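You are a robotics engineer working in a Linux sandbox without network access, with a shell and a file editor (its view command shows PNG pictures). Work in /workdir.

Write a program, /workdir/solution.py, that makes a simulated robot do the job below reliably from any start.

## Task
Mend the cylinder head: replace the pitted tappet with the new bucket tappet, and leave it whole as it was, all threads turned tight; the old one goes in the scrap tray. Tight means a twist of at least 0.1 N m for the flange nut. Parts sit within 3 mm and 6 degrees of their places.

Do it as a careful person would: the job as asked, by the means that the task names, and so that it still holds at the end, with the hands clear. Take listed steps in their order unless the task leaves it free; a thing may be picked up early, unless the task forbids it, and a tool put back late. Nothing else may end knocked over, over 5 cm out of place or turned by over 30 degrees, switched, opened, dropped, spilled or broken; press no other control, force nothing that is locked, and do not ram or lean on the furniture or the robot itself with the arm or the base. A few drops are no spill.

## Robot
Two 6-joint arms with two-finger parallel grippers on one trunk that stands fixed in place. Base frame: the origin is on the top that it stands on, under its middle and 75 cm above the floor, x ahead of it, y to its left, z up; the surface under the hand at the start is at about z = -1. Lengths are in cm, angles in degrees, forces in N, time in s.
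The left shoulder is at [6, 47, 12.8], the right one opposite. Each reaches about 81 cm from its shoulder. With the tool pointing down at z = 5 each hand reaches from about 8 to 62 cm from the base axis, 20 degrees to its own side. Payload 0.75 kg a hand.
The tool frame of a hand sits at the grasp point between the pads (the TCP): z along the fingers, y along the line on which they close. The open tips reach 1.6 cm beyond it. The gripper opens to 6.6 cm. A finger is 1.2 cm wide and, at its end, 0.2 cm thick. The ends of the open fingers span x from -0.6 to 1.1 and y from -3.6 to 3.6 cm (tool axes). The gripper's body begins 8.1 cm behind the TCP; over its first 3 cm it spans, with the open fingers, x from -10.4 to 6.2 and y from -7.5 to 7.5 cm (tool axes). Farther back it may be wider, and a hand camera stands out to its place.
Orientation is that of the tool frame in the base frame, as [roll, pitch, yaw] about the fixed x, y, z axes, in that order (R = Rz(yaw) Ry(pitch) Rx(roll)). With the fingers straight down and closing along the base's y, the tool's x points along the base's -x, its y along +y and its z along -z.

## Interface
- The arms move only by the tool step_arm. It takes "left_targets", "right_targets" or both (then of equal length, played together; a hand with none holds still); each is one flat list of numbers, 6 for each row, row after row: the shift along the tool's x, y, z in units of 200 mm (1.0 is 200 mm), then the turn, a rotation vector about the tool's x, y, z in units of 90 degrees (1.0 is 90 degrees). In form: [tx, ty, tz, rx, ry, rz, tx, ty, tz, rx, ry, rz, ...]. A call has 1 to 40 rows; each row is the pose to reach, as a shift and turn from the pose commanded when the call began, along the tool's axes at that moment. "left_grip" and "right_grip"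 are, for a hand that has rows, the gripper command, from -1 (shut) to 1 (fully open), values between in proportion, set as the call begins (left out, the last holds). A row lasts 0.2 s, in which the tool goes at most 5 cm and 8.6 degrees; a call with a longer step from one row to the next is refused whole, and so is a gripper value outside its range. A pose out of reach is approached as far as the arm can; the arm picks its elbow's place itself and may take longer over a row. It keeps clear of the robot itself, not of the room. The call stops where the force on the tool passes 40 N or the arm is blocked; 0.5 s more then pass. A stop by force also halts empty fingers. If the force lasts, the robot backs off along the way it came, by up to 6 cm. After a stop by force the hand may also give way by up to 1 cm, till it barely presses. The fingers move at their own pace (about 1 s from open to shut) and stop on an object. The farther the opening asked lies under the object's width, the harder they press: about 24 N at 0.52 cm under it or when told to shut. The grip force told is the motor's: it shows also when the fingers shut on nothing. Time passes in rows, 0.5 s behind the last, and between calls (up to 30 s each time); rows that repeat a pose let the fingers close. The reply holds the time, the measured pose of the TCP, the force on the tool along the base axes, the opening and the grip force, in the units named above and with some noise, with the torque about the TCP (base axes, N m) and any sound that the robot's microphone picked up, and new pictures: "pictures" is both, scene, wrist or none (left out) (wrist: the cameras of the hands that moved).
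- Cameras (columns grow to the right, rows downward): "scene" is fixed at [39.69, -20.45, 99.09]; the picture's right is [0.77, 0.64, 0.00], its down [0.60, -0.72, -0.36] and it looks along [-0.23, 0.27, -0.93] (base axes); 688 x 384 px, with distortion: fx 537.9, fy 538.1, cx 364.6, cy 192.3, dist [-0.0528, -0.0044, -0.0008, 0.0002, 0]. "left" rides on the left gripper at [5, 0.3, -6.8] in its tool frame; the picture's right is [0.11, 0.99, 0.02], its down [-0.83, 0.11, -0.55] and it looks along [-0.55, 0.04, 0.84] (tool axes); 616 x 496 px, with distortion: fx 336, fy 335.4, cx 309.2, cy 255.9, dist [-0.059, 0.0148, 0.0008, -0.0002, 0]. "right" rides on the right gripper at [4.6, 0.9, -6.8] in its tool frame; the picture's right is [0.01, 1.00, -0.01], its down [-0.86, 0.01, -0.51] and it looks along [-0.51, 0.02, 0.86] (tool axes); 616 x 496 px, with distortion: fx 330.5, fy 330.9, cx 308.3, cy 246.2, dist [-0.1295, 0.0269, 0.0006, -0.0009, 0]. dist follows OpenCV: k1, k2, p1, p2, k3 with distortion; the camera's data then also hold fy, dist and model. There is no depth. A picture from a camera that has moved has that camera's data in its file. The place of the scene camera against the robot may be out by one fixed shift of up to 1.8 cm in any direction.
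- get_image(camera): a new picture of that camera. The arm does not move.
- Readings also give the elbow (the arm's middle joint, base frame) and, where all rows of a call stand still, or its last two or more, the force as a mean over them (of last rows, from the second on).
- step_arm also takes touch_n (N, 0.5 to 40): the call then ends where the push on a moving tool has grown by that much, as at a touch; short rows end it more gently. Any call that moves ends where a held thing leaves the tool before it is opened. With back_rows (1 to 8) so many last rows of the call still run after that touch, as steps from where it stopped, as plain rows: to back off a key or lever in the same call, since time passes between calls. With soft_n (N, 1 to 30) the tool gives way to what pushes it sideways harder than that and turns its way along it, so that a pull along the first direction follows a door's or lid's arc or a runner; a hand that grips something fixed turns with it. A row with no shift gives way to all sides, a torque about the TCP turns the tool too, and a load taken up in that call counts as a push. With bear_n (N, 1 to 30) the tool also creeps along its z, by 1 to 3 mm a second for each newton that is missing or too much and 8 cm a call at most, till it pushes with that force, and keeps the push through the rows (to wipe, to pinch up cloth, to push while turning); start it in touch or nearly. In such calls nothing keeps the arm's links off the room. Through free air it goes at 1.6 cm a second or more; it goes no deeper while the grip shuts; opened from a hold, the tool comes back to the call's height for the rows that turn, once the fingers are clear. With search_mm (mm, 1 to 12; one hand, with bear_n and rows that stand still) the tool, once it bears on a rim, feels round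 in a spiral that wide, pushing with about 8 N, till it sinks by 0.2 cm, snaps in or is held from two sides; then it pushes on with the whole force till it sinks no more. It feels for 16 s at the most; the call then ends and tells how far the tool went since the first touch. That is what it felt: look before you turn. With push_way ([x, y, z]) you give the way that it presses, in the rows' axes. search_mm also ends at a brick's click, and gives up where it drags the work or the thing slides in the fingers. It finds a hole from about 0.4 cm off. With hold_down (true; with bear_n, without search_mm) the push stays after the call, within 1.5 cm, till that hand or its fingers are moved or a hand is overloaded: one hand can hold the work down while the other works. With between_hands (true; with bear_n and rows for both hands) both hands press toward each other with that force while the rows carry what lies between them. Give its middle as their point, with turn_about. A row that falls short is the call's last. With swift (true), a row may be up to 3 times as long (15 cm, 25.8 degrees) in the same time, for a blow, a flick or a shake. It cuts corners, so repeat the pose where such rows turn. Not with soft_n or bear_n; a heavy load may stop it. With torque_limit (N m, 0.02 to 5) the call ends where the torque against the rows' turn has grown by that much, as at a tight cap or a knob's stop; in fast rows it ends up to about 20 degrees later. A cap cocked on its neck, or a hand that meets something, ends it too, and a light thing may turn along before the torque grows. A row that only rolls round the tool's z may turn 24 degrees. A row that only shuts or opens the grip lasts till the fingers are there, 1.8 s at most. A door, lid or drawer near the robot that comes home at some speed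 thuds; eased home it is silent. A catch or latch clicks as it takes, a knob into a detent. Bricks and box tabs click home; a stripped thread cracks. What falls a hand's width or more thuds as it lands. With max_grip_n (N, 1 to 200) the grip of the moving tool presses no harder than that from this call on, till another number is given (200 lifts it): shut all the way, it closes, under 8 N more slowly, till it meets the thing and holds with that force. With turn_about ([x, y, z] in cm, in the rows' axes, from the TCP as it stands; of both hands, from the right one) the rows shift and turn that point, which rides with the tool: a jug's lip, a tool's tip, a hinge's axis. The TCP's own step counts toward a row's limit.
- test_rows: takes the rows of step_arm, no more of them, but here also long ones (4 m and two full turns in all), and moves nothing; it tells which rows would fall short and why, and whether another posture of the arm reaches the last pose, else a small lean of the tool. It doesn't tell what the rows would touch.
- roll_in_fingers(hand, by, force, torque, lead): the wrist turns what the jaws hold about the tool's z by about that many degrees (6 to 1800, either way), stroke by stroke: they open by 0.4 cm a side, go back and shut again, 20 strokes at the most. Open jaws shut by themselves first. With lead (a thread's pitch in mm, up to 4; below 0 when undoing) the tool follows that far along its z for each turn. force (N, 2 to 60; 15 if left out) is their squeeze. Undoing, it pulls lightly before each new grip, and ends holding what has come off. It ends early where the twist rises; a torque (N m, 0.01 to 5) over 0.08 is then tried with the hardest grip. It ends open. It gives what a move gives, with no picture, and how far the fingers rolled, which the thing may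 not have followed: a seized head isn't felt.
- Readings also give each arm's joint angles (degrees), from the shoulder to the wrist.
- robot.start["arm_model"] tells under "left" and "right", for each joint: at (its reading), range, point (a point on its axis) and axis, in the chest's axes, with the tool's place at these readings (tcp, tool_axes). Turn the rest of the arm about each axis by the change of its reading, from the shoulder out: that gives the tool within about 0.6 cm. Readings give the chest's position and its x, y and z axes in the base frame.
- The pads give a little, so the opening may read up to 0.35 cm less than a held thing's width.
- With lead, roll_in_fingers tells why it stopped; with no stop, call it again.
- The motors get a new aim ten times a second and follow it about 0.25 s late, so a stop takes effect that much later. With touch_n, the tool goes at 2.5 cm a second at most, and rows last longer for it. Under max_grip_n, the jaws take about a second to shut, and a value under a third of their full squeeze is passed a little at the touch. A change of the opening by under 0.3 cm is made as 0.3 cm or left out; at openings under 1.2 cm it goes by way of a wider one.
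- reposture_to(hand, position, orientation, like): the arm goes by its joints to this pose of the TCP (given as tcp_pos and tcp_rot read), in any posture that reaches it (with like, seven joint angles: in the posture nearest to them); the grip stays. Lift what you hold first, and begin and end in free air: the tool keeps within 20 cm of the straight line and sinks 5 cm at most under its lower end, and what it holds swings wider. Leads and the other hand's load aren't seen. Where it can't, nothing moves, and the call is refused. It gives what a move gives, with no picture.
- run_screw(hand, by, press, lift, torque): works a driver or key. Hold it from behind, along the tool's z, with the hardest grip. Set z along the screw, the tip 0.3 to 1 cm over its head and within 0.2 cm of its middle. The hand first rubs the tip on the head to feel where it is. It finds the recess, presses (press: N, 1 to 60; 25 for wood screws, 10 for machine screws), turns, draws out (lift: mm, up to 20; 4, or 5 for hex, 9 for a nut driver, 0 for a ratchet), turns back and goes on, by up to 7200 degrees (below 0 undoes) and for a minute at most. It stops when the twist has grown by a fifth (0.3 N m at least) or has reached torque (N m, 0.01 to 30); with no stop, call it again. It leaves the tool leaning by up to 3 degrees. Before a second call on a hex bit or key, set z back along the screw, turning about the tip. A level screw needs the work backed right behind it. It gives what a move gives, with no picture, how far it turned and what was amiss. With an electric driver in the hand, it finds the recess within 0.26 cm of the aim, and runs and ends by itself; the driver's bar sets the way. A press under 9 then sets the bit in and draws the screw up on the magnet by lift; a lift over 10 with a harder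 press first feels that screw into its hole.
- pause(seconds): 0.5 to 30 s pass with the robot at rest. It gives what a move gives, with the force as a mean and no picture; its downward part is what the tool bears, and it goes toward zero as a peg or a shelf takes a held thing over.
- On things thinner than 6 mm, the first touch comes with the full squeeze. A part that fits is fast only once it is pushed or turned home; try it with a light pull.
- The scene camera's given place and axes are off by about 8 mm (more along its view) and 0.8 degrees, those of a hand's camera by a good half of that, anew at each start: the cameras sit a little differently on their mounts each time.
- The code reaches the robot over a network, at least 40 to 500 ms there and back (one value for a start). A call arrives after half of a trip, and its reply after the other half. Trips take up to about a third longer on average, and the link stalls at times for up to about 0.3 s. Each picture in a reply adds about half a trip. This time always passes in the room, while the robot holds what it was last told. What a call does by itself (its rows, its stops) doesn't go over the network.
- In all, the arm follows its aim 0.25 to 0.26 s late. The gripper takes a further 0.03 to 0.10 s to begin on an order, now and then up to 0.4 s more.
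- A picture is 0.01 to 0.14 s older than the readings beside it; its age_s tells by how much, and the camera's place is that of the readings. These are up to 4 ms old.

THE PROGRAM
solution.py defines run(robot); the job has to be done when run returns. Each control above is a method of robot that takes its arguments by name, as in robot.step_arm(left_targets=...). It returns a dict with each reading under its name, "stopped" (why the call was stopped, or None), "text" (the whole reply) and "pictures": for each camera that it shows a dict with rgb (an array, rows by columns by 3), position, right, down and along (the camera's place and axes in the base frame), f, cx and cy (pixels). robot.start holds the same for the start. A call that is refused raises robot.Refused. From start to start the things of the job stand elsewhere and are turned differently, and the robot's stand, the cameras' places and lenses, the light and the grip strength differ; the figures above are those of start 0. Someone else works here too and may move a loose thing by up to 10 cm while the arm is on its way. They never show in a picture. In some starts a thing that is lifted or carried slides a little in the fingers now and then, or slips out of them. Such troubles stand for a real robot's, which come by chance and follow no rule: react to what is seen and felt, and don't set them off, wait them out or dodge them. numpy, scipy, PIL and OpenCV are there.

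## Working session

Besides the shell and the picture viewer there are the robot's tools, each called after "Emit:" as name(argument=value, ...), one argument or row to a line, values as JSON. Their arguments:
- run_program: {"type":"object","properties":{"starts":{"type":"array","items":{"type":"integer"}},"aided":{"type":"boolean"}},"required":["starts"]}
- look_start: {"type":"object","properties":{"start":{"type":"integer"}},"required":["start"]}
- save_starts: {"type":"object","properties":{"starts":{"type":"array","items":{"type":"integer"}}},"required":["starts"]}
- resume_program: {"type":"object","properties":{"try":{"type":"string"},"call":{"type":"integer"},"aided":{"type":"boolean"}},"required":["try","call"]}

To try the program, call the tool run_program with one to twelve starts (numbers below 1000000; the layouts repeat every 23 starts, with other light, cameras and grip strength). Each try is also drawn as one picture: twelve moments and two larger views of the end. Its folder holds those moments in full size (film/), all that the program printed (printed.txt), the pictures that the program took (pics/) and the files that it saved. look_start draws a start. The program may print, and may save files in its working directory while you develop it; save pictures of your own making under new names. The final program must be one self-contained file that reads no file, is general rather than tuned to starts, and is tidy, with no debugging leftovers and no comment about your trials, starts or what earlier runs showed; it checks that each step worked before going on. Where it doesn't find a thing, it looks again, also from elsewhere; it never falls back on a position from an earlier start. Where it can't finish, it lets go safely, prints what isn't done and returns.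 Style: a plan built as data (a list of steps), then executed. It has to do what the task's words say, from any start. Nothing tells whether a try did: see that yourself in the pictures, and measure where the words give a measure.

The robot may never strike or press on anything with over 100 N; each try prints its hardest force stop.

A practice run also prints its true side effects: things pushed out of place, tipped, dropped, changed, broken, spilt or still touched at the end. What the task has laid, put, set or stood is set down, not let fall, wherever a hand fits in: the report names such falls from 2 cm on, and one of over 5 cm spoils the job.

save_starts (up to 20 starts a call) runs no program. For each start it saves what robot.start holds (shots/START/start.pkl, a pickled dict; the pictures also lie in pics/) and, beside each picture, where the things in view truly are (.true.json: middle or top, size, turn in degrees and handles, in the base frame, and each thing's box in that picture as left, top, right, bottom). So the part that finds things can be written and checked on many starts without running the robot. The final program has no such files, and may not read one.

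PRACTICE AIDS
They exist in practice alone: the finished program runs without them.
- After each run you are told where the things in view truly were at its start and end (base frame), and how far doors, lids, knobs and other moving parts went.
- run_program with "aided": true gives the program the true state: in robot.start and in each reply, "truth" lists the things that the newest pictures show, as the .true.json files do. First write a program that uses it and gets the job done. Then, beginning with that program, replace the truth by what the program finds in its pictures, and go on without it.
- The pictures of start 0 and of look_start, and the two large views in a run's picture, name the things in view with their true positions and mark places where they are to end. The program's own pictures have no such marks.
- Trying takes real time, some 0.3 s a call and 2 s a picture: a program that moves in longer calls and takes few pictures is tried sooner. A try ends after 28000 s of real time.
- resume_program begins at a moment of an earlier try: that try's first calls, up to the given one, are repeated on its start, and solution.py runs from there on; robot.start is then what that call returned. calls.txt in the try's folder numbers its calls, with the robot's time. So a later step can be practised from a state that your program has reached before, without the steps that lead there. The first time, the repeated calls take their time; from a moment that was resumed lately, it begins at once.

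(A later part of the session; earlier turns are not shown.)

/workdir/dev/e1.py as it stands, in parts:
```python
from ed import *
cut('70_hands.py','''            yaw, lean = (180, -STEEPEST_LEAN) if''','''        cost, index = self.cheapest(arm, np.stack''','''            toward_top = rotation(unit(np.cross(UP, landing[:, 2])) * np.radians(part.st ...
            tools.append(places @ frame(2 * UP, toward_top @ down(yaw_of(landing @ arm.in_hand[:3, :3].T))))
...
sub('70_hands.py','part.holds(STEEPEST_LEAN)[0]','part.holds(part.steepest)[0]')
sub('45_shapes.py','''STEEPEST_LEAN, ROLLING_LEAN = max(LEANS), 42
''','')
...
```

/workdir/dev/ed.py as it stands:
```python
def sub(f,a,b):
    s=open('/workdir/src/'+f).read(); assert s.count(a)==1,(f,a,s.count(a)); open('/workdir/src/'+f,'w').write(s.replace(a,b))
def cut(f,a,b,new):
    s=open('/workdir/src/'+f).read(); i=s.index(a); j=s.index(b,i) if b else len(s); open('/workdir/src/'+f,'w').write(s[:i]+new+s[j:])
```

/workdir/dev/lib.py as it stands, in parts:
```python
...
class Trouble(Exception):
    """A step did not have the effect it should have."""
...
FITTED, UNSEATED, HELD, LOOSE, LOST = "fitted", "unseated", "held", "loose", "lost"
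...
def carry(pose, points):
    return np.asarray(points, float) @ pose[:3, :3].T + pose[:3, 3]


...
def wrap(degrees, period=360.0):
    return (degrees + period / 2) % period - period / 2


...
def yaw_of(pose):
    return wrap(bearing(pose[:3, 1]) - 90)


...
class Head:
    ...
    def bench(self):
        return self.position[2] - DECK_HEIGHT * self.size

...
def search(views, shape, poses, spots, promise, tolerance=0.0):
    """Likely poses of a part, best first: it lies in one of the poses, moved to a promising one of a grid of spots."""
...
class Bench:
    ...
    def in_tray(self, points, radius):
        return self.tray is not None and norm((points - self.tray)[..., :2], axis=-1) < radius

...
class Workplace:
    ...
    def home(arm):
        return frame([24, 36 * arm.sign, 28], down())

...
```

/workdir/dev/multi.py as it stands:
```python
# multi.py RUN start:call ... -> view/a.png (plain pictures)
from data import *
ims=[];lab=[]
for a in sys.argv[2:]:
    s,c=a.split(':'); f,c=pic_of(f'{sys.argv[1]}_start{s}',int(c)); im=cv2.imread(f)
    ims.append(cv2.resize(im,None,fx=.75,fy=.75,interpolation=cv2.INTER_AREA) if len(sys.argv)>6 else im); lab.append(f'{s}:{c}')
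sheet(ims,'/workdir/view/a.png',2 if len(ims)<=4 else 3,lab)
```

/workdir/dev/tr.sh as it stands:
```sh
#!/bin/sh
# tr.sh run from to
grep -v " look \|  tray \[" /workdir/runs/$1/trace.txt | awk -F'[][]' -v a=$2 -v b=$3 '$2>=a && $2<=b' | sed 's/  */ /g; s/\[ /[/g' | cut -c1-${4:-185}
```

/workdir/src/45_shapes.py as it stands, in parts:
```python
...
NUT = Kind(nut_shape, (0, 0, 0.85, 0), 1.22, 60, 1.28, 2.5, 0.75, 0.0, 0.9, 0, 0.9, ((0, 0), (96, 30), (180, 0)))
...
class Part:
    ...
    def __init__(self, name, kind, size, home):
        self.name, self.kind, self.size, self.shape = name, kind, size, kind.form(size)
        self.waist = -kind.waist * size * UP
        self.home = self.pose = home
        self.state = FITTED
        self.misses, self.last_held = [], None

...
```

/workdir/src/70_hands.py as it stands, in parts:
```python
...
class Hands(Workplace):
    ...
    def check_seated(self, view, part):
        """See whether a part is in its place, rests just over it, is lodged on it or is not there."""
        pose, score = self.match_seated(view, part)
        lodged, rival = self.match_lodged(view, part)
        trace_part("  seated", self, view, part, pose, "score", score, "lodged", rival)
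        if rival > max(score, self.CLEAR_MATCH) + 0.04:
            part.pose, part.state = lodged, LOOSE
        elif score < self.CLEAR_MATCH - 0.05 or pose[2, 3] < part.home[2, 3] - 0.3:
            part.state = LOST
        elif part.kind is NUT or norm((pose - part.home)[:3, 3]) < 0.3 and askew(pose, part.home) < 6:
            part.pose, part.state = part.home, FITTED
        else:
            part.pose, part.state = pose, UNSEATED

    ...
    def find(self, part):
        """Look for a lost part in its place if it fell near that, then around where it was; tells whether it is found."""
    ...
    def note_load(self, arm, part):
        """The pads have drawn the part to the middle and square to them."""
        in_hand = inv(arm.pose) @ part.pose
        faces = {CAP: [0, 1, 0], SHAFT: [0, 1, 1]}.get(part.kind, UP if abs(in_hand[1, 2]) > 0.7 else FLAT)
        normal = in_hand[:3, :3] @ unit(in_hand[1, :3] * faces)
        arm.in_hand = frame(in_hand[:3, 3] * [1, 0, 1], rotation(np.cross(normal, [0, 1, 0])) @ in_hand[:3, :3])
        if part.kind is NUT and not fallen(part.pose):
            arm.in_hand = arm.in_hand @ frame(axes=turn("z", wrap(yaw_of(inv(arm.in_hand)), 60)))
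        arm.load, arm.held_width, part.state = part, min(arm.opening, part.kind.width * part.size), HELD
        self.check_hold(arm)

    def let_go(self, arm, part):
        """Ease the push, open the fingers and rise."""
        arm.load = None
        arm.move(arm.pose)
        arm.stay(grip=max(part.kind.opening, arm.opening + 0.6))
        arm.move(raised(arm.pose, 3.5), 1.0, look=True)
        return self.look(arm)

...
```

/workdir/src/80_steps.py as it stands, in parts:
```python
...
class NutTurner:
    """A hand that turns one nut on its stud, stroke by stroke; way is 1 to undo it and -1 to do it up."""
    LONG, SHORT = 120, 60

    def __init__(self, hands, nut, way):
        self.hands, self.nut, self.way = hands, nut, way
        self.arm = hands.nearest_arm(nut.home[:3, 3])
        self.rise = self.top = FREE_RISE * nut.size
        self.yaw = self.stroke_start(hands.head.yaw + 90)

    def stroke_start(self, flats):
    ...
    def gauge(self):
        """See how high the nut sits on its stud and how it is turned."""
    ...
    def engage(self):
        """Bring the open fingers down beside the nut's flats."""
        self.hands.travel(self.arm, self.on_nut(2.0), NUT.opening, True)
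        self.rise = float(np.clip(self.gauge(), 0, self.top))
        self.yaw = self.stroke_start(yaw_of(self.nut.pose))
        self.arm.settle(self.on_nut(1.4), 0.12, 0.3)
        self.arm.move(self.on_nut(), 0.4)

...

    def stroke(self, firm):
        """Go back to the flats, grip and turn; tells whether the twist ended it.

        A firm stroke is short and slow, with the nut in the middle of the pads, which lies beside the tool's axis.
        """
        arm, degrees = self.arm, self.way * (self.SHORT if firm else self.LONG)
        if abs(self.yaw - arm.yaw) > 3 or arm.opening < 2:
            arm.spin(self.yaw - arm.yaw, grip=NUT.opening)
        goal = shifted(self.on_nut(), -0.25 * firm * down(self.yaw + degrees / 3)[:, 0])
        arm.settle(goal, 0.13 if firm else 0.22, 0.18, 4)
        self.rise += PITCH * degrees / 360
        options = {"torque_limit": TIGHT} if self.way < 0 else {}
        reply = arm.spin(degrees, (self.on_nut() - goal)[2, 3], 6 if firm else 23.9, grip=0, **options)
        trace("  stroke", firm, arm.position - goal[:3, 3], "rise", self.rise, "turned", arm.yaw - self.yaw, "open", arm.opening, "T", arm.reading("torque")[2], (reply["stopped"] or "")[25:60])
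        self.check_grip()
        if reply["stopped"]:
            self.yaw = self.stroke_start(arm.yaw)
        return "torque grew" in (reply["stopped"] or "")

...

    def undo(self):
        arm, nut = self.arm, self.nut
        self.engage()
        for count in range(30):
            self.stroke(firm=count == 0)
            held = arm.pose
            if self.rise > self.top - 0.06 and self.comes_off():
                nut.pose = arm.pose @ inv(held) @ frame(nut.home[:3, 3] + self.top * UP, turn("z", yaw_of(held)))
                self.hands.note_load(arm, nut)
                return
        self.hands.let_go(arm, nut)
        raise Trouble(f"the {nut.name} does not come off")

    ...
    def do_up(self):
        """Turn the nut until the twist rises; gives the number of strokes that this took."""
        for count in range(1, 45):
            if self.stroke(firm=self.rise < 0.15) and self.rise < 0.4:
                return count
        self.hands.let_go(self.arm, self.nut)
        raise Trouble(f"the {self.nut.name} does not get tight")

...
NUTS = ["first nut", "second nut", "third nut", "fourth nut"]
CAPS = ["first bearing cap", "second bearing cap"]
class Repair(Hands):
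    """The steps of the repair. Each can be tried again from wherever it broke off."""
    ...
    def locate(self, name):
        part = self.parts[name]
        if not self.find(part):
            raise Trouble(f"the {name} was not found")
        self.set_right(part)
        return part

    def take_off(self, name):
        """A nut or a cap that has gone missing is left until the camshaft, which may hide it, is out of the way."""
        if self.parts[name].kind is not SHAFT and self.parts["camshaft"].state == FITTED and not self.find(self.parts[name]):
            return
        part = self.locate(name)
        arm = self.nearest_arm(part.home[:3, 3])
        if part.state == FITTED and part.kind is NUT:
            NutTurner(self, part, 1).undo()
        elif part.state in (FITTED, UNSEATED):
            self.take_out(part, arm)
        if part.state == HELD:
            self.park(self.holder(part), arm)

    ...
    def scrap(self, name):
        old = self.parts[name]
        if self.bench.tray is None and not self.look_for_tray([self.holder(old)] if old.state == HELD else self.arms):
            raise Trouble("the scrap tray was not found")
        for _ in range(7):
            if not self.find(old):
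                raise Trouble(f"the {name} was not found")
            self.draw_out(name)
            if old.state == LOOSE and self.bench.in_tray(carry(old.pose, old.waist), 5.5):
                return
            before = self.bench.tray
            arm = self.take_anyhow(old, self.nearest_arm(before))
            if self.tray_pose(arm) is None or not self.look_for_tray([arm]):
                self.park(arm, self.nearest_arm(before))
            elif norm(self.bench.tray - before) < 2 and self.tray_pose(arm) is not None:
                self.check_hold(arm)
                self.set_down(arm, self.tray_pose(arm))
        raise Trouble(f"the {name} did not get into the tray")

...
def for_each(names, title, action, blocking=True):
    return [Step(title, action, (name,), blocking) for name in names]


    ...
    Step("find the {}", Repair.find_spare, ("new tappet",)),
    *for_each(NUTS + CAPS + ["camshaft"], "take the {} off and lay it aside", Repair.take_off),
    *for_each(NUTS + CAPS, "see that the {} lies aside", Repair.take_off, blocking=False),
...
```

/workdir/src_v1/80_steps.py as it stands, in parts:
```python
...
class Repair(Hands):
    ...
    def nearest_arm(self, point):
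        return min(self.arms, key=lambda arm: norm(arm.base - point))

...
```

```bash
cd /workdir && for r in 029_start68 030_start68 030_start24; do echo == $r; sh dev/tr.sh $r 0 9999 260 | grep "TEST\|gauge" | cut -c1-240 | head -50; done
```

```text
== 029_start68
[29] gauge second nut home [-0.06 -0.03 -0. ] tilt 0.5 ERR [-0.05 0.09 -0.02] 0 ttilt 0 score 0.76
[44] TEST plain [-0.11 -0.05 -0. ] [0.11 -0. -0. ] [-2. -3.8 0.4] 22.3 -2:0.16/1.15 -5:0.22/1.15 -8:0.21/1.17 -11:0.21/1.17 -14:0.25/1.20 -17:0.20/1.22 -20:0.14/1.24 -23:0.17/1.27 -26:0.18/1.29 -29:0.17/1.31
[47] gauge second nut home [-0.07 -0.03 -0.05] tilt 0.4 ERR [-0. 0.1 0.03] 0 ttilt 0 score 0.76
[47] TEST [([15.9, -3.7, 12.9], -104.0, 0)]
[48] gauge second nut home [-0.07 -0.05 -0.02] tilt 0.6 ERR [-0.05 0.11 -0. ] -1 ttilt 0 score 0.81
[65] TEST deep [-0.1 0. -0.46] [0.04 -0.04 -0. ] [0.9 -1.5 -0.4] 21.4 -2:0.19/1.45 -5:0.17/1.45 -8:0.16/1.47 -12:0.16/1.47 -14:0.17/1.47 -17:0.09/1.47 -20:0.13/1.47 -23:0.11/1.45 -27:0.06/1.45 -30:0.02/1.43
[68] gauge second nut home [-0.09 -0.01 -0.04] tilt 0.4 ERR [-0.01 0.12 0.02] 1 ttilt 0 score 0.72
[68] TEST [([15.9, -3.7, 12.9], -104.0, 0)]
[69] gauge second nut home [-0.06 -0.05 -0.01] tilt 0.4 ERR [-0.04 0.1 -0.01] -1 ttilt 0 score 0.77
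[86] TEST press [0.01 0.11 -0.47] [0.3 -0.06 -0.03] [4. 2.6 8. ] 22.1 -2:0.15/1.45 -5:0.16/1.47 -8:0.12/1.47 -11:0.12/1.50 -14:0.14/1.50 -17:0.09/1.50 -20:0.15/1.50 -23:0.07/1.47 -26:0.08/1.47 -30:0.09/1.45
[89] gauge second nut home [-0.07 -0.02 -0.04] tilt 0.5 ERR [-0. 0.09 0.02] 0 ttilt 0 score 0.75
[89] TEST [([15.9, -3.7, 12.9], -106.0, 0)]
[90] gauge second nut home [-0.06 -0.03 -0.02] tilt 0.3 ERR [-0.04 0.09 -0. ] 0 ttilt 0 score 0.76
[106] TEST shallow [-0.07 0.06 0.29] [0.12 -0.07 0.01] [-1.4 -5.6 0.4] 21.6 -2:0.20/1.15 -4:0.22/1.15 -7:0.23/1.20 -10:0.22/1.22 -14:0.21/1.24 -17:0.17/1.27 -20:0.15/1.27 -23:0.19/1.29 -26:0.14/1.29 -29:0.11/1.29
[109] gauge second nut home [-0.05 -0. -0.06] tilt 0.4 ERR [0. 0.07 0.04] 0 ttilt 0 score 0.74
[109] TEST [([15.9, -3.7, 12.9], -106.0, 0)]
[110] gauge second nut home [-0.07 -0.04 -0.03] tilt 0.6 ERR [-0.06 0.1 0.01] 0 ttilt 0 score 0.78
[124] TEST off [-0.03 0.06 -0.1 ] [0.32 -0.1 0.02] [-1.3 -14.2 0.1] 22.2 -2:0.18/1.15 -5:0.23/1.17 -8:0.25/1.20 -11:0.22/1.22 -14:0.22/1.24 -17:0.16/1.27 -20:0.22/1.29 -23:0.21/1.31 -26:0.19/1.31 -30:0.20/1.31
[127] gauge second nut home [-0.05 0. -0.08] tilt 0.3 ERR [-0.01 0.07 0.06] 1 ttilt 0 score 0.74
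[127] TEST [([15.9, -3.7, 12.9], -107.0, 0)]
[128] gauge second nut home [0. -0. -0.15] tilt 0.2 ERR [0.03 -0.01 0.13] 1 ttilt 0 score 0.73
== 030_start68
[30] gauge first nut home [0. -0.04 -0.1 ] tilt 0.2 ERR [0.02 -0.04 0.08] -1 ttilt 0 score 0.75
[47] TEST first nut [-0.02 -0.04 -0.11] [0.14 0.01 0. ] [0.4 10. -0.2] 21.8 1:-0.11/1.15 3:-0.09/1.15 5:-0.18/1.15 7:-0.18/1.15 9:-0.11/1.15 11:-0.12/1.15 13:-0.14/1.15 15:-0.10/1.15 17:-0.13/1.15 19:-0.12/1.15
[50] gauge first nut home [0. -0.01 -0.15] tilt 0.2 ERR [0.02 -0.01 0.13] 0 ttilt 0 score 0.75
[50] TEST [([11.8, -3.2, 12.9], -79.0, 0)]
[51] gauge second nut home [0.01 -0.01 -0.13] tilt 0.3 ERR [0.03 -0.02 0.11] 0 ttilt 0 score 0.72
[66] TEST second nut [0.02 -0. 0.07] [0.09 0.06 0.03] [-0.2 0.1 -0.3] 22.0 1:-0.16/1.15 3:-0.16/1.15 5:-0.17/1.15 7:-0.17/1.15 9:-0.10/1.15 11:-0.13/1.15 13:-0.11/1.15 16:-0.01/1.15 17:-0.11/1.15 19:-0.10/1.15
[69] gauge second nut home [0.01 -0.01 -0.1 ] tilt 0.1 ERR [0.04 -0.01 0.08] -1 ttilt 0 score 0.79
[69] TEST [([15.9, -3.7, 12.9], -78.0, 0)]
[70] gauge third nut home [0.01 -0.03 -0.13] tilt 0.2 ERR [-0. 0. 0.11] 0 ttilt 0 score 0.74
[86] TEST third nut [-0.01 -0.07 -0.1 ] [0.09 0.07 -0. ] [3.2 13.3 0.8] 21.6 2:-0.15/1.15 4:-0.14/1.15 6:-0.17/1.15 8:-0.12/1.15 10:-0.14/1.15 12:-0.14/1.15 14:-0.13/1.15 16:-0.12/1.15 18:-0.10/1.15 20:-0.12/1.15
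[89] gauge third nut home [0.01 -0.01 -0.15] tilt 0.3 ERR [-0.02 0.01 0.12] 0 ttilt 0 score 0.74
[89] TEST [([10.8, -11.4, 12.9], -78.0, 0)]
[90] gauge fourth nut home [0.01 -0.02 0.09] tilt 0.2 ERR [0.03 0.01 0.09] -1 ttilt 0 score 0.74
[107] TEST fourth nut [-0.01 0.07 -0.11] [0.06 0.08 0.02] [-1.1 -5.8 2.9] 22.2 2:-0.05/1.15 4:-0.06/1.15 6:-0.06/1.15 8:-0.08/1.15 10:-0.09/1.15 12:-0.08/1.15 14:-0.05/1.15 16:-0.03/1.15 18:-0.06/1.15 20:-0.02/1.15
[110] gauge fourth nut home [-0.03 0. 0.16] tilt 0.2 ERR [0.02 0.06 0.02] 0 ttilt 0 score 0.71
[110] TEST [([14.9, -11.9, 13.1], 165.0, 0)]
== 030_start24
[30] gauge first nut home [0.01 0.01 -0. ] tilt 0.4 ERR [-0.03 -0.04 0.09] -1 ttilt 0 score 0.72
[49] TEST first nut [0.02 -0.04 -0.1 ] [0.12 0.06 0.02] [0.9 3.9 0. ] 20.9 2:-0.04/1.22 4:-0.02/1.20 6:-0.04/1.22 8:-0.05/1.20 10:-0.06/1.22 11:-0.06/1.20 14:-0.10/1.20 15:-0.08/1.22 18:-0.10/1.20 20:-0.01/1.22
[52] gauge first nut home [0.01 0.02 -0.02] tilt 0.6 ERR [-0.02 -0.03 0.12] -1 ttilt 0 score 0.66
[52] TEST [([13.9, -1.5, 14.3], 167.0, 0)]
[53] gauge second nut home [0.02 0.03 0.13] tilt 0.4 ERR [-0.08 0.02 0.17] 0 ttilt 0 score 0.72
[69] TEST second nut [0.02 0.03 0.04] [0.12 0.02 0.01] [-2.2 -3.7 0.4] 21.2 1:-0.07/1.22 3:-0.06/1.22 5:-0.05/1.20 8:-0.09/1.20 10:-0.05/1.22 12:-0.07/1.20 14:-0.05/1.20 16:-0.08/1.20 18:-0.06/1.22 20:-0.05/1.20
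[72] gauge second nut home [0.01 0.03 0.11] tilt 0.4 ERR [-0.08 0.01 0.18] 0 ttilt 0 score 0.72
[72] TEST [([18.1, -2.0, 14.5], -146.0, 0)]
[73] gauge third nut home [0.02 0.02 -0.09] tilt 0.4 ERR [-0.01 0.06 0.19] 0 ttilt 0 score 0.67
[87] TEST third nut [0.06 -0.13 0.11] [0.14 0.09 0.01] [2.4 13.6 -0.3] 21.1 1:-0.13/1.22 3:-0.11/1.22 6:-0.08/1.22 7:-0.15/1.22 9:-0.12/1.22 12:-0.14/1.22 14:-0.12/1.22 15:-0.11/1.22 18:-0.11/1.22 19:-0.11/1.22
[90] gauge third nut home [0.01 0.02 -0.1 ] tilt 0.8 ERR [-0.03 0.06 0.19] -2 ttilt 0 score 0.68
[90] TEST [([12.8, -10.1, 14.3], -78.0, 0)]
[91] gauge fourth nut home [0.01 0.02 -0.09] tilt 0.3 ERR [-0. 0.02 0.18] 0 ttilt 0 score 0.64
[105] TEST fourth nut [-0.01 0.04 0.03] [0.06 0.02 -0. ] [5.8 17.4 0.1] 20.9 1:-0.17/1.22 4:-0.18/1.22 6:-0.12/1.22 8:-0.12/1.22 10:-0.10/1.22 12:-0.08/1.22 14:-0.08/1.22 16:-0.07/1.22 18:-0.08/1.22 20:-0.07/1.22
[108] gauge fourth nut home [0.01 0.03 -0.08] tilt 0.4 ERR [-0.01 0.03 0.17] 1 ttilt 0 score 0.7
[108] TEST [([17.1, -10.6, 14.3], -78.0, 0)]
```

```bash
cd /workdir && cat > /tmp/e.py <<'EOF'
import sys; sys.path.insert(0,'dev')
from ed import *
f='80_steps.py'
sub(f,"LONG, SHORT = 120, 60","LONG, SHORT, SLIGHT = 120, 60, 28")
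sub(f,'''    def stroke(self, firm):
        """Go back to the flats, grip and turn; tells whether the twist ended it.

        A firm stroke is short and slow, with the nut in the middle of the pads, which lies beside the tool's axis.
        """
        arm, degrees = self.arm, self.way * (self.SHORT if firm else self.LONG)
''','''    def stroke(self, angle):
        """Go back to the flats, grip and turn; tells whether the twist ended it.

        A short stroke is slow and firm, with the nut in the middle of the pads, which lies beside the tool's axis.
        """
        arm, degrees, firm = self.arm, self.way * angle, angle < self.LONG
''')
sub(f,"self.stroke(firm=count == 0)","self.stroke(self.LONG if count else self.SHORT)")
sub(f,"self.stroke(firm=self.rise < 0.15)","self.stroke(self.SHORT if self.rise < 0.15 else self.LONG)")
sub(f,'''    def undo(self):
''','''    def slacken(self):
        self.engage()
        before = yaw_of(self.nut.pose)
        self.stroke(self.SLIGHT)
        self.hands.let_go(self.arm, self.nut)
        self.gauge()
        if abs(wrap(yaw_of(self.nut.pose) - before, 60)) < 10:
            raise Trouble(f"the {self.nut.name} does not turn")

    def undo(self):
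''')
cut(f,'    def take_off(self, name):','        arm = self.nearest_arm(part.home[:3, 3])\n        if part.state == FITTED and part.kind is NUT','''    def slacken(self, name):
        """The nuts of a cap are eased by turns, since one that bears the whole load alone is hard to undo."""
        if self.locate(name).state == FITTED:
            NutTurner(self, self.parts[name], 1).slacken()

    def take_off(self, name):
        """A nut or a cap that falls is left until the camshaft, which may hide it or bar the way to it, is off."""
        part = self.parts[name]
        if self.parts["camshaft"].state == FITTED:
            self.find(part)
        else:
            self.locate(name)
''')
sub(f,'''    *for_each(NUTS + CAPS + ["camshaft"], "take''','''    *for_each(2 * NUTS, "slacken the {} a little", Repair.slacken, blocking=False),
    *for_each(NUTS + CAPS + ["camshaft"], "take''')
# a part that fell into the tray is set down properly
sub('45_shapes.py',"self.misses, self.last_held = [], None","self.misses, self.last_held, self.dropped = [], None, False")
sub('30_arm.py',"""                part.state = LOST
""","""                part.state, part.dropped = LOST, True
""")
sub('70_hands.py',"""        arm.load, arm.held_width, part.state = part, min(arm.opening, part.kind.width * part.size), HELD
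""","""        arm.load, arm.held_width = part, min(arm.opening, part.kind.width * part.size)
        part.state, part.dropped = HELD, False
""")
sub(f,"""            if old.state == LOOSE and self.bench.in_tray(carry(old.pose, old.waist), 5.5):
                return
""","""            if old.state == LOOSE and not old.dropped and self.bench.in_tray(carry(old.pose, old.waist), 5.5):
                return
""")
EOF
python3 /tmp/e.py; sh dev/build.sh; grep -n "TROUBLE\|DROPP\|GAVE" runs/028_start61/trace.txt | cut -c1-150
```

```text
70:[124] DROPPING second nut [-7.11  6.78  9.86]
71:[126] TROUBLE the second nut slipped out of the fingers
175:[253] DROPPING first bearing cap [-4.92 -0.55  9.84]
176:[255] TROUBLE the first bearing cap slipped out of the fingers
220:[298] DROPPING second bearing cap [-2.64  8.24 10.05]
221:[300] TROUBLE the second bearing cap slipped out of the fingers
246:[325] DROPPING camshaft [ 0.34 -0.02  4.3 ]
247:[327] TROUBLE the camshaft slipped out of the fingers
291:[355] DROPPING pitted tappet [1.53 0.01 4.54]
292:[357] TROUBLE the pitted tappet slipped out of the fingers
342:[399] DROPPING new tappet [-9.47  3.42 11.17]
343:[401] TROUBLE the new tappet slipped out of the fingers
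384:[422] DROPPING new tappet [-3.16 19.14 -2.93]
385:[424] TROUBLE the new tappet slipped out of the fingers
431:[472] DROPPING camshaft [ -3.61 -10.56   8.05]
432:[474] TROUBLE the camshaft slipped out of the fingers
474:[511] DROPPING camshaft [0.23 0.04 4.64]
475:[513] TROUBLE the camshaft slipped out of the fingers
494:[535] DROPPING camshaft [ -6.17 -17.9   -6.91]
495:[537] TROUBLE the camshaft slipped out of the fingers
524:[561] TROUBLE the first bearing cap is no longer where it was
536:[564] TROUBLE the first bearing cap lies out of reach
548:[567] TROUBLE the first bearing cap lies out of reach
567:[573] TROUBLE the first bearing cap lies out of reach
578:[575] TROUBLE the first bearing cap lies out of reach
589:[577] TROUBLE the first bearing cap lies out of reach
590:[577] GAVE UP put the first bearing cap back the first bearing cap lies out of reach
```

```bash
cd /workdir && sh dev/tr.sh 028_start61 253 297 170 | grep -v route; echo ...; sh dev/tr.sh 028_start61 556 575 170; cd dev; python3 multi.py 028 61:561 61:563 61:564 61:566
```

```text
[253] DROPPING first bearing cap [-4.92 -0.55 9.84]
[255] TROUBLE the first bearing cap slipped out of the fingers
[255] STEP take the first bearing cap off and lay it aside
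[256] seated first bearing cap home [-0.01 0.09 0.09] tilt 1.1 ERR [3.26 -7.78 -1.55] 0 ttilt 0 score 0.27 lodged 0.0
[257] candidate first bearing cap 0.37 [32.28 -18.12 -0.77] 90.0
[259] recognise first bearing cap at [32.6 -18.4 -0.06] tilt 90.0 ERR [-0.05 0.06 0.12] -179 ttilt 90 scores [(0, 0.39), (0, 0.41), (90, 0.61), (90, 0.75), (180, 0.38), (
[260] verdict first bearing cap at [32.76 -18.36 -0.08] tilt 90.0 ERR [-0.03 -0.11 0.18] -179 ttilt 90 scores [(0, 10, 0.44), (0, 12, 0.45), (90, 51, 0.61), (90, 90, 0.77
[260] fetch first bearing cap right cost 1.08 yaw 56.67 lean 74.0
[261] sight first bearing cap at [32.7 -18.35 -0.06] tilt 90.0 ERR [-0.01 -0.08 0.13] -179 ttilt 90 score 0.72 moved [-0.05 0.01 0.02]
[262] sight first bearing cap at [32.71 -18.34 -0.06] tilt 90.0 ERR [-0.02 -0.09 0.14] -179 ttilt 90 score 0.73 moved [0.01 0.01 0. ]
[265] hold first bearing cap at [32.74 -18.3 -0.01] tilt 90.6 ERR [-0. -0.15 0.08] -26 ttilt 90 score 0.63 slid [-0.06 -0.02 -0.03] [-0.04 -0.63 0.07]
[266] free_place first bearing cap [26.39 -23.78 0.05] -63.32 tilt 90.0 room 2.65 cost 0.14
[267] hold first bearing cap at [25.97 -23.25 5.98] tilt 89.8 ERR [0.03 -0.06 -0.02] -168 ttilt 89 score 0.71 slid [0.03 0.01 -0.05] [-0.25 0.1 -0.21]
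[269] press [-0.01 0.06 -0. ] [2.6 -3.1 21.1] None
[273] recognise first bearing cap at [25.9 -22.85 0.02] tilt 90.0 ERR [0. 0.01 0.05] 180 ttilt 90 scores [(0, 0.34), (0, 0.4), (90, 0.57), (90, 0.67), (180, 0.36), (180, 
[274] verdict first bearing cap at [25.98 -22.8 -0.02] tilt 90.0 ERR [0.02 -0.08 0.09] 179 ttilt 90 scores [(0, 0, 0.4), (0, 7, 0.43), (90, 72, 0.68), (90, 84, 0.73), (18
[274] fetch first bearing cap right cost 0.0 yaw -63.69 lean 57.0
[275] sight first bearing cap at [26. -22.89 -0.02] tilt 90.0 ERR [-0.12 0.06 0.03] 179 ttilt 90 score 0.76 moved [0.01 -0.09 0. ]
[276] sight first bearing cap at [26. -22.89 -0.03] tilt 90.0 ERR [-0.13 0.06 0.04] 179 ttilt 90 score 0.76 moved [0.01 -0. -0.01]
[279] hold first bearing cap at [26.04 -22.87 0.03] tilt 89.6 ERR [-0.1 0.11 -0.02] 11 ttilt 90 score 0.74 slid [0.04 -0.02 -0.06] [-2.48 -0.38 -2.08]
[280] free_place first bearing cap [23.74 -24.82 1.18] 149.19 tilt 21.35 room 2.7 cost 0.14
[282] hold first bearing cap at [24. -24.99 6.48] tilt 17.0 ERR [0.02 -0.01 -0.15] -176 ttilt 22 score 0.49 slid [0.03 0. -0.12] [-0.5 -4.45 -0.33]
[284] press [0.01 0.09 0.03] [5.7 -2.3 21.4] None
[288] recognise first bearing cap at [24.56 -25.35 0.13] tilt 0.0 ERR [0.05 -0.03 -0.06] -180 ttilt 0 scores [(0, 0.81), (0, 0.81), (90, 0.55), (90, 0.56), (180, 0.68), (
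[289] verdict first bearing cap at [24.62 -25.34 0.17] tilt 0.0 ERR [0.01 -0.09 -0.12] -179 ttilt 0 scores [(0, 105, 0.81), (0, 105, 0.81), (90, 35, 0.55), (90, 36, 0.56)
[289] STEP take the second bearing cap off and lay it aside
[289] take_out second bearing cap right cost 0.0 yaw 85.96 lean 0.0
[296] hold second bearing cap home [0.03 0.03 -0.02] tilt 0.5 ERR [0.02 -0.03 -0.01] 0 ttilt 0 score 0.61 slid [-0.03 -0.01 0.02] [-0.43 -0.28 0.23]
[297] hold second bearing cap home [0.01 -0.02 3.33] tilt 0.5 ERR [0.04 -0.08 -0.06] 0 ttilt 0 score 0.75 slid [0.02 -0. 0.01] [0.17 0.08 -0.51]
[297] free_place second bearing cap [-8. -27. 0.96] 56.14 tilt 0.0 room 3.59 cost 0.22
...
[556] press [0.05 0.13 0.03] [2.4 8.2 10.9] None
[557] hold camshaft home [0.12 -0.07 0.07] tilt 0.5 score 0.66 slid [-0. 0. -0.03] [-0.22 0.22 -0.06]
[560] seated camshaft home [0.1 -0.01 0.02] tilt 0.4 score 0.67 lodged 0.0
[560] STEP put the first bearing cap back
[560] fetch first bearing cap right cost 0.82 yaw -34.41 lean 16.0
[560] fetch first bearing cap right cost 0.19 yaw 145.59 lean 24.0
[560] route right [24.56 -25.3 5.61] 145.59 cost 0.07 top 16.61 23
[561] sight first bearing cap at [23.12 -23.8 0.15] tilt 0.0 score 0.08 moved [-1.5 1.54 -0.02]
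[561] TROUBLE the first bearing cap is no longer where it was
[561] STEP put the first bearing cap back
[562] candidate first bearing cap 0.35 [15.65 -22.63 -0.77] 0.0
[562] candidate first bearing cap 0.2 [25.85 -36.43 -0.77] 90.0
[562] candidate first bearing cap 0.11 [23.15 -15.13 -0.77] 90.0
[562] route right [16.18 -24.85 7.68] 100.0 cost 0.02 top 19.24 17
[563] recognise first bearing cap at [15.78 -22.82 0.18] tilt 0.0 scores [(0, 0.73), (0, 0.5), (90, 0.42), (90, 0.44), (180, 0.55), (180, 0.43)]
[563] route right [17.79 -26.02 6.98] 120.0 cost 0.03 top 9.98 12
[564] verdict first bearing cap at [15.83 -22.85 0.21] tilt 0.0 scores [(0, 83, 0.77), (0, 58, 0.66), (90, 7, 0.43), (90, 14, 0.47), (180, 37, 0.6), (180, 25, 0.53)]
[564] fetch first bearing cap right cost 138.44 yaw 136.18 lean 16.0
[564] fetch first bearing cap right cost 119.63 yaw -43.82 lean 33.0
[564] TROUBLE the first bearing cap lies out of reach
[564] STEP put the first bearing cap back
[564] route right [14.59 -21.27 19.17] 120.0 cost 0.03 top 19.17 14
[565] candidate first bearing cap 0.19 [15.83 -23.15 -0.77] 90.0
[565] candidate first bearing cap 0.15 [22.73 -35.45 -0.77] 90.0
[565] route right [16.37 -25.36 7.68] 100.0 cost 0.03 top 19.12 15
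[566] recognise first bearing cap at [15.76 -22.83 0.16] tilt 0.0 scores [(0, 0.71), (0, 0.71), (90, 0.45), (90, 0.41), (180, 0.4), (180, 0.55)]
[566] route right [17.77 -26.03 6.97] 120.0 cost 0.03 top 9.97 12
[567] verdict first bearing cap at [15.84 -22.84 0.19] tilt 0.0 scores [(0, 78, 0.75), (0, 78, 0.76), (90, 15, 0.47), (90, 5, 0.42), (180, 21, 0.51), (180, 36, 0.59)]
[567] fetch first bearing cap right cost 139.02 yaw 136.18 lean 16.0
[567] fetch first bearing cap right cost 119.82 yaw -43.82 lean 33.0
[567] TROUBLE the first bearing cap lies out of reach
[567] STEP put the first bearing cap back
[567] route right [14.6 -21.27 19.17] 120.0 cost 0.03 top 19.17 14
[568] candidate first bearing cap 0.16 [22.74 -35.44 -0.77] 180.0
[568] route right [22.52 -34.78 7.99] 120.0 cost 0.01 top 19.14 11
[569] recognise first bearing cap at [21.12 -35.29 0.04] tilt 90.0 scores [(0, 0.25), (0, 0.22), (90, 0.38), (90, 0.37), (180, 0.25), (180, 0.23)]
[569] route right [22.51 -23.15 19.17] 120.0 cost 0.01 top 19.17 10
[570] candidate first bearing cap 0.15 [25.85 -36.43 -0.77] 90.0
[570] candidate first bearing cap 0.13 [23.15 -15.13 -0.77] 90.0
[570] route right [24.96 -34.61 7.75] 120.0 cost 0.02 top 19.14 11
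[571] recognise first bearing cap at [25.87 -35.68 0.03] tilt 90.0 scores [(0, 0.52), (0, 0.51), (90, 0.68), (90, 0.71), (180, 0.51), (180, 0.51)]
[571] route right [25.35 -39.41 6.85] 80.0 cost 0.04 top 9.85 20
[572] verdict first bearing cap at [26.37 -35.18 -0.01] tilt 90.0 scores [(0, -6, 0.4), (0, -10, 0.38), (90, 9, 0.45), (90, 21, 0.5), (180, -4, 0.39), (180, -4, 0.39)]
[572] route right [25.43 -14.99 7.68] -180.0 cost 0.05 top 7.68 25
[573] recognise first bearing cap home [-3.45 -5.74 -12.8 ] tilt 90.0 scores [(0, 0.44), (0, 0.17), (90, 0.56), (90, 0.46), (180, 0.38), (180, 0.24)]
[573] verdict first bearing cap home [-3.48 -5.23 -12.78] tilt 90.0 scores [(0, 9, 0.47), (0, -44, 0.22), (90, 25, 0.62), (90, 21, 0.57), (180, -1, 0.39), (180, -24, 0.25
[573] fetch first bearing cap right cost 1095.11 yaw 85.79 lean 57.0
[573] TROUBLE the first bearing cap lies out of reach
[573] STEP put the first bearing cap back
[573] route right [19.26 -15.71 28.39] -180.0 cost 0.0 top 28.39 12
[574] candidate first bearing cap 0.07 [23.34 -15.42 -0.77] 90.0
[574] candidate first bearing cap 0.06 [24.54 -0.12 -0.77] 90.0
[574] candidate first bearing cap 0.03 [24.24 -2.82 -0.77] 90.0
[574] route right [25.62 -15.28 7.68] -180.0 cost 0.01 top 28.15 12
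[575] recognise first bearing cap home [-3.42 -5.87 -12.82] tilt 90.0 scores [(0, 0.36), (0, 0.17), (90, 0.55), (90, 0.46), (180, 0.41), (180, 0.24)]
[575] verdict first bearing cap home [-3.46 -5.03 -12.82] tilt 90.0 scores [(0, 0, 0.4), (0, -42, 0.22), (90, 24, 0.6), (90, 19, 0.57), (180, 1, 0.41), (180, -31, 0.23)]
[575] fetch first bearing cap right cost 1182.76 yaw 85.94 lean 57.0
[575] TROUBLE the first bearing cap lies out of reach
[575] STEP put the first bearing cap back
[575] route right [19.06 -15.67 28.39] -180.0 cost 0.01 top 28.39 11
```

View /workdir/view/a.png

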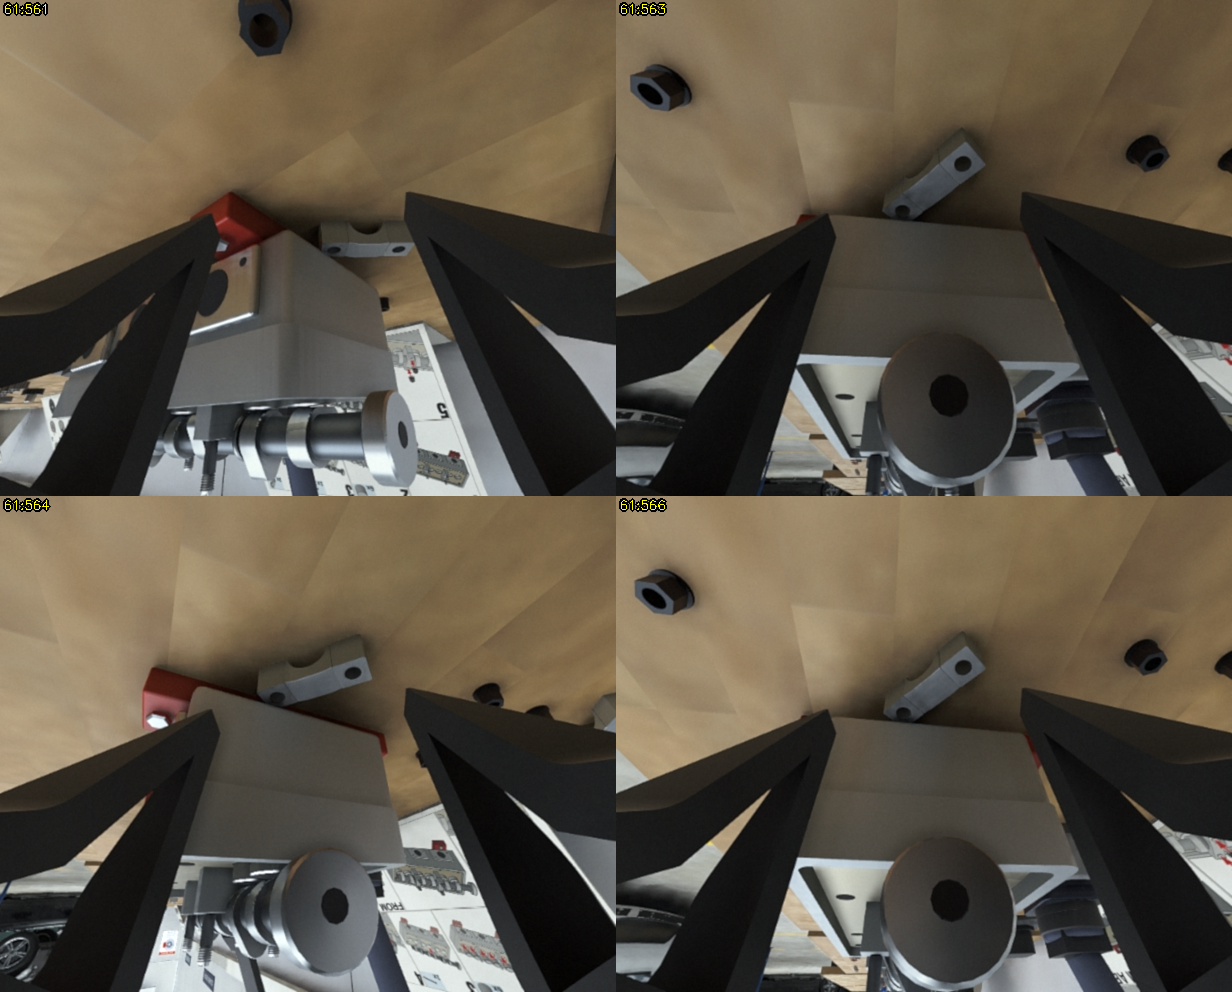

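```bash
cd /workdir && for d in runs/02[12568]_start*; do grep -H -A12 "no longer where" $d/trace.txt | grep "no longer\|verdict" | head -2 | sed 's/  */ /g; s/runs.//; s/.trace.txt//' | cut -c1-110; done; echo; grep -H "  sight" runs/02[1256]_start*/trace.txt | python3 -c "
import sys,re
for l in sys.stdin:
    m=re.search(r'moved \[(.*)\]',l); v=[float(x) for x in m.group(1).split()]
    if (v[0]**2+v[1]**2)**.5>0.9: print(re.sub(' +',' ',l.strip())[5:150])
"
```

```text
021_start3:[332] TROUBLE the first bearing cap is no longer where it was
021_start5:[328] TROUBLE the second bearing cap is no longer where it was
022_start15:[373] TROUBLE the first nut is no longer where it was
025_start27:[403] TROUBLE the second bearing cap is no longer where it was
025_start27-[406] verdict second bearing cap at [ 28.81 -50.07 1.05] tilt 0.0 ERR [-0.1 -0.17 0. ] 0 ttilt 0 s
025_start29:[412] TROUBLE the first bearing cap is no longer where it was
025_start29-[415] verdict first bearing cap at [ 30.09 -24.96 0.08] tilt 0.0 scores [(0, 121, 0.89), (0, 121, 
026_start38:[341] TROUBLE the second bearing cap is no longer where it was
026_start38-[344] verdict second bearing cap at [ 13.03 -31.6 0.04] tilt 0.0 ERR [-0.06 -0.02 -0.08] -1 ttilt 
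028_start58:[414] TROUBLE the new tappet is no longer where it was
028_start58-[417] verdict new tappet home [ 0.25 -0.08 1.47] tilt 0.0 ERR [-3.55 1.43 -0.04] ttilt 0 scores [(
028_start61:[561] TROUBLE the first bearing cap is no longer where it was
028_start61-[564] verdict first bearing cap at [ 15.83 -22.85 0.21] tilt 0.0 scores [(0, 83, 0.77), (0, 58, 0.
028_start65:[97] TROUBLE the first nut is no longer where it was
028_start65-[101] verdict first nut at [10.26 -8.98 0.43] tilt 96.0 ERR [-0. 0.09 -0.06] -6 ttilt 95 scores [(
028_start68:[228] TROUBLE the third nut is no longer where it was
028_start68:[233] TROUBLE the third nut is no longer where it was

021_start3/trace.txt:[332] sight first bearing cap at [ 40.97 -37.96 0.06] tilt 0.0 ERR [ 4.83 -4.04 -0.2 ] 5 ttilt 0 score 0.04 moved [0.89 1.03
021_start5/trace.txt:[328] sight second bearing cap at [ 28.59 -36.55 0.85] tilt 0.0 ERR [-7.1 2.37 -0.14] -3 ttilt 0 score 0.04 moved [-1.4 0.41
021_start5/trace.txt:[372] sight nut 1 home [ -5.31 7.76 -13.46] tilt 0.0 ERR [ 0.52 12.85 -0.19] 1 ttilt 0 score 0.49 moved [-1.26 -0.74 0.01]
021_start5/trace.txt:[374] sight nut 1 at [34.74 14.7 0.54] tilt 0.0 ERR [ 6.54 -13.74 2.15] 6 ttilt 0 score 0.11 moved [0.57 0.82 0.01]
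021_start5/trace.txt:[376] sight nut 1 at [35.65 12.65 0.48] tilt 0.0 ERR [ 8.49 -14.32 2.93] 29 ttilt 0 score 0.41 moved [ 1.28 0.61 -0.04]
021_start5/trace.txt:[377] sight nut 1 at [35.22 8.62 0.46] tilt 0.0 ERR [ 12.34 -13.08 4.17] -20 ttilt 0 score 0.35 moved [ 1.45 1.08 -0.07]
021_start5/trace.txt:[381] sight nut 1 at [8.84 5.65 0.5 ] tilt 0.0 ERR [2.32 9.04 9.23] -21 ttilt 92 score 0.43 moved [ 0.87 -0.29 -0.03]
021_start5/trace.txt:[385] sight nut 1 at [7.54 7.1 0.52] tilt 0.0 ERR [13.64 1.94 4.25] 24 ttilt 92 score 0.22 moved [-0.43 0.89 -0.01]
021_start5/trace.txt:[387] sight nut 1 home [ 13.86 -3.6 -13.49] tilt 0.0 ERR [-6.31 7.38 1.23] -18 ttilt 0 score 0.47 moved [ 1.21 0.63 -0.02]
021_start5/trace.txt:[390] sight nut 1 at [35.86 13.84 0.53] tilt 0.0 ERR [-7.38 14.67 2.92] 1 ttilt 0 score 0.13 moved [-1.58 1.29 0.01]
021_start5/trace.txt:[393] sight nut 1 at [8.75 5.84 0.52] tilt 0.0 ERR [2.39 9.13 9.31] -17 ttilt 92 score 0.39 moved [-0.14 1.1 -0.01]
021_start5/trace.txt:[396] sight nut 1 home [ 14.09 -3.08 -13.47] tilt 0.0 ERR [-6.42 7.18 2.7 ] -16 ttilt 0 score 0.09 moved [ 1.11 -0.17 -0. ]
021_start5/trace.txt:[399] sight nut 1 at [ 43.15 -21.23 0.54] tilt 0.0 ERR [11.49 13.37 4.1 ] -6 ttilt 0 score 0.19 moved [ 1.51 -0.73 0.02]
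021_start5/trace.txt:[405] sight nut 1 home [ -5.37 7.81 -13.46] tilt 0.0 ERR [ 0.63 12.78 -0.03] 0 ttilt 0 score 0.46 moved [-1.22 -0.67 0.01]
021_start5/trace.txt:[407] sight nut 1 at [41.15 12.34 0.51] tilt 0.0 ERR [ 2.69 -22.01 0.82] 25 ttilt 0 score 0.42 moved [ 1.58 -1.53 -0.01]
021_start5/trace.txt:[410] sight nut 1 at [8.89 5.71 0.51] tilt 0.0 ERR [2.31 9.04 9.27] 0 ttilt 92 score 0.45 moved [ 0.92 0.07 -0.02]
021_start5/trace.txt:[411] sight nut 1 at [21.22 13.58 0.53] tilt 0.0 ERR [ 2.45 -5. 0.84] 7 ttilt 0 score 0.03 moved [ 1.55 -1.06 -0. ]
021_start5/trace.txt:[415] sight nut 1 at [8.4 4.84 0.53] tilt 0.0 ERR [11.51 1.36 5.07] -8 ttilt 92 score 0.27 moved [ 0.43 -1.37 -0. ]
021_start5/trace.txt:[417] sight nut 1 home [ 13.88 -3.6 -13.49] tilt 0.0 ERR [-6.32 7.37 1.13] -20 ttilt 0 score 0.46 moved [ 1.21 0.61 -0.02]
021_start5/trace.txt:[424] sight nut 1 home [ 14.09 -3.12 -13.47] tilt 0.0 ERR [-6.38 7.19 2.69] -16 ttilt 0 score 0.35 moved [ 1.08 -0.16 -0. ]
021_start5/trace.txt:[428] sight nut 1 at [ 46.83 -21.71 0.55] tilt 0.0 ERR [ 5.48 20.26 1.87] -3 ttilt 0 score 0.16 moved [1.29 0.89 0.02]
021_start5/trace.txt:[433] sight nut 1 home [ -5.35 7.77 -13.46] tilt 0.0 ERR [ 0.61 12.81 -0.08] 0 ttilt 0 score 0.52 moved [-1.26 -0.7 0.01]
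022_start15/trace.txt:[373] sight first nut at [ -1.42 -21.47 -0.26] tilt 0.0 ERR [-5.88 0.79 0.22] 25 ttilt 0 score 0.05 moved [-1.43 1.51 0.01]
022_start17/trace.txt:[412] sight new tappet at [-2.57 -0.09 0.9 ] tilt 0.0 ERR [ 0.11 15.82 8.21] ttilt 0 score 0.15 moved [-1.34 1.25 0. ]
022_start22/trace.txt:[481] sight second nut at [ 4.59 -17.16 -0.18] tilt 0.0 ERR [ 13.37 -11.69 3.87] -20 ttilt 95 score 0.35 moved [-0. -0.97 0
022_start22/trace.txt:[486] sight second nut at [ 19.2 -18.77 -0.21] tilt 0.0 ERR [ -9.89 -10.93 7.54] -13 ttilt 95 score 0.22 moved [ 0.21 -0.98
022_start22/trace.txt:[487] sight second nut at [ 18.66 -17.62 -0.18] tilt 0.0 ERR [-10.02 -10.28 5.86] -15 ttilt 95 score 0.32 moved [-0.63 -1.3
022_start22/trace.txt:[495] sight second nut at [ 6.59 3.76 -0.19] tilt 0.0 ERR [-11.45 3.49 9.74] 5 ttilt 0 score 0.19 moved [-0.9 -1.21 -0.01]
022_start22/trace.txt:[501] sight second nut at [ 39.93 -22.26 -0.18] tilt 0.0 ERR [10.96 8.05 3.88] -23 ttilt 0 score 0.08 moved [ 1.37 -0.66 0.
022_start22/trace.txt:[502] sight second nut at [ 34.52 -19.08 -0.18] tilt 0.0 ERR [14.93 -2.28 5.35] 22 ttilt 0 score 0.27 moved [0.76 0.72 0. ]
022_start22/trace.txt:[509] sight second nut at [ 7.97 11.3 -0.18] tilt 0.0 ERR [-10.7 13.1 9.98] 1 ttilt 0 score 0.07 moved [-1.22 -1.17 0. ]
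022_start22/trace.txt:[515] sight second nut at [ 4.55 -17.1 -0.18] tilt 0.0 ERR [ 13.39 -11.64 3.91] -16 ttilt 95 score 0.36 moved [-0.04 -0.91 
022_start22/trace.txt:[517] sight second nut at [ 6.6 2.71 -0.19] tilt 0.0 ERR [ 5. 7.99 11.52] -29 ttilt 95 score 0.36 moved [-0.39 -0.9 -0.01]
022_start22/trace.txt:[520] sight second nut at [ 19.18 -18.77 -0.2 ] tilt 0.0 ERR [ -9.83 -11. 7.5 ] -8 ttilt 95 score 0.23 moved [ 0.19 -0.98 -
022_start22/trace.txt:[522] sight second nut at [21.11 1.01 -0.18] tilt 0.0 ERR [-7.42 6.3 7.92] 18 ttilt 95 score 0.15 moved [ 0.02 -1.6 0. ]
022_start22/trace.txt:[528] sight second nut at [ 6.87 3.02 -0.18] tilt 0.0 ERR [ 4.9 8.3 11.37] 14 ttilt 95 score 0.31 moved [-0.33 -1.05 0. ]
022_start22/trace.txt:[530] sight second nut at [ 0.85 4.95 -0.18] tilt 0.0 ERR [-13.39 8.9 9.1 ] 12 ttilt 0 score 0.06 moved [-1.54 -1.53 -0. ]
022_start22/trace.txt:[541] sight second nut at [ 7.96 11.32 -0.18] tilt 0.0 ERR [-10.76 13.08 9.96] -5 ttilt 0 score 0.07 moved [-1.54 -0.85 0. 
022_start22/trace.txt:[549] sight second nut at [ 6.47 2.82 -0.2 ] tilt 0.0 ERR [ 5.41 8.14 11.43] -24 ttilt 95 score 0.35 moved [-0.52 -0.79 -0.
022_start22/trace.txt:[553] sight second nut at [ 18.52 -17.53 -0.22] tilt 0.0 ERR [ -9.8 -10.27 6.01] 17 ttilt 95 score 0.27 moved [-0.47 -1.24 
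022_start22/trace.txt:[561] sight second nut home [ -6.19 -7.58 -13.12] tilt 0.0 ERR [-12.5 5.17 5. ] -16 ttilt 95 score 0.39 moved [ 0.97 -1.4 -
022_start22/trace.txt:[562] sight second nut at [ 1.05 5.18 -0.19] tilt 0.0 ERR [-13.7 8.62 8.88] 25 ttilt 0 score 0.08 moved [-1.34 -1.29 -0.01]
025_start27/trace.txt:[403] sight second bearing cap at [ 29.06 -50.62 1. ] tilt 0.0 ERR [ 0.46 -0.36 0.01] -17 ttilt 0 score 0.27 moved [-0.98 0
025_start29/trace.txt:[412] sight first bearing cap at [ 34.52 -25.39 0.14] tilt 0.0 score 0.14 moved [-1.38 1.39 0.01]
026_start38/trace.txt:[341] sight second bearing cap at [ 18.54 -30.12 0.03] tilt 0.0 ERR [ 1.67 4.79 -0.14] 0 ttilt 0 score 0.06 moved [-1.5 -1.
```

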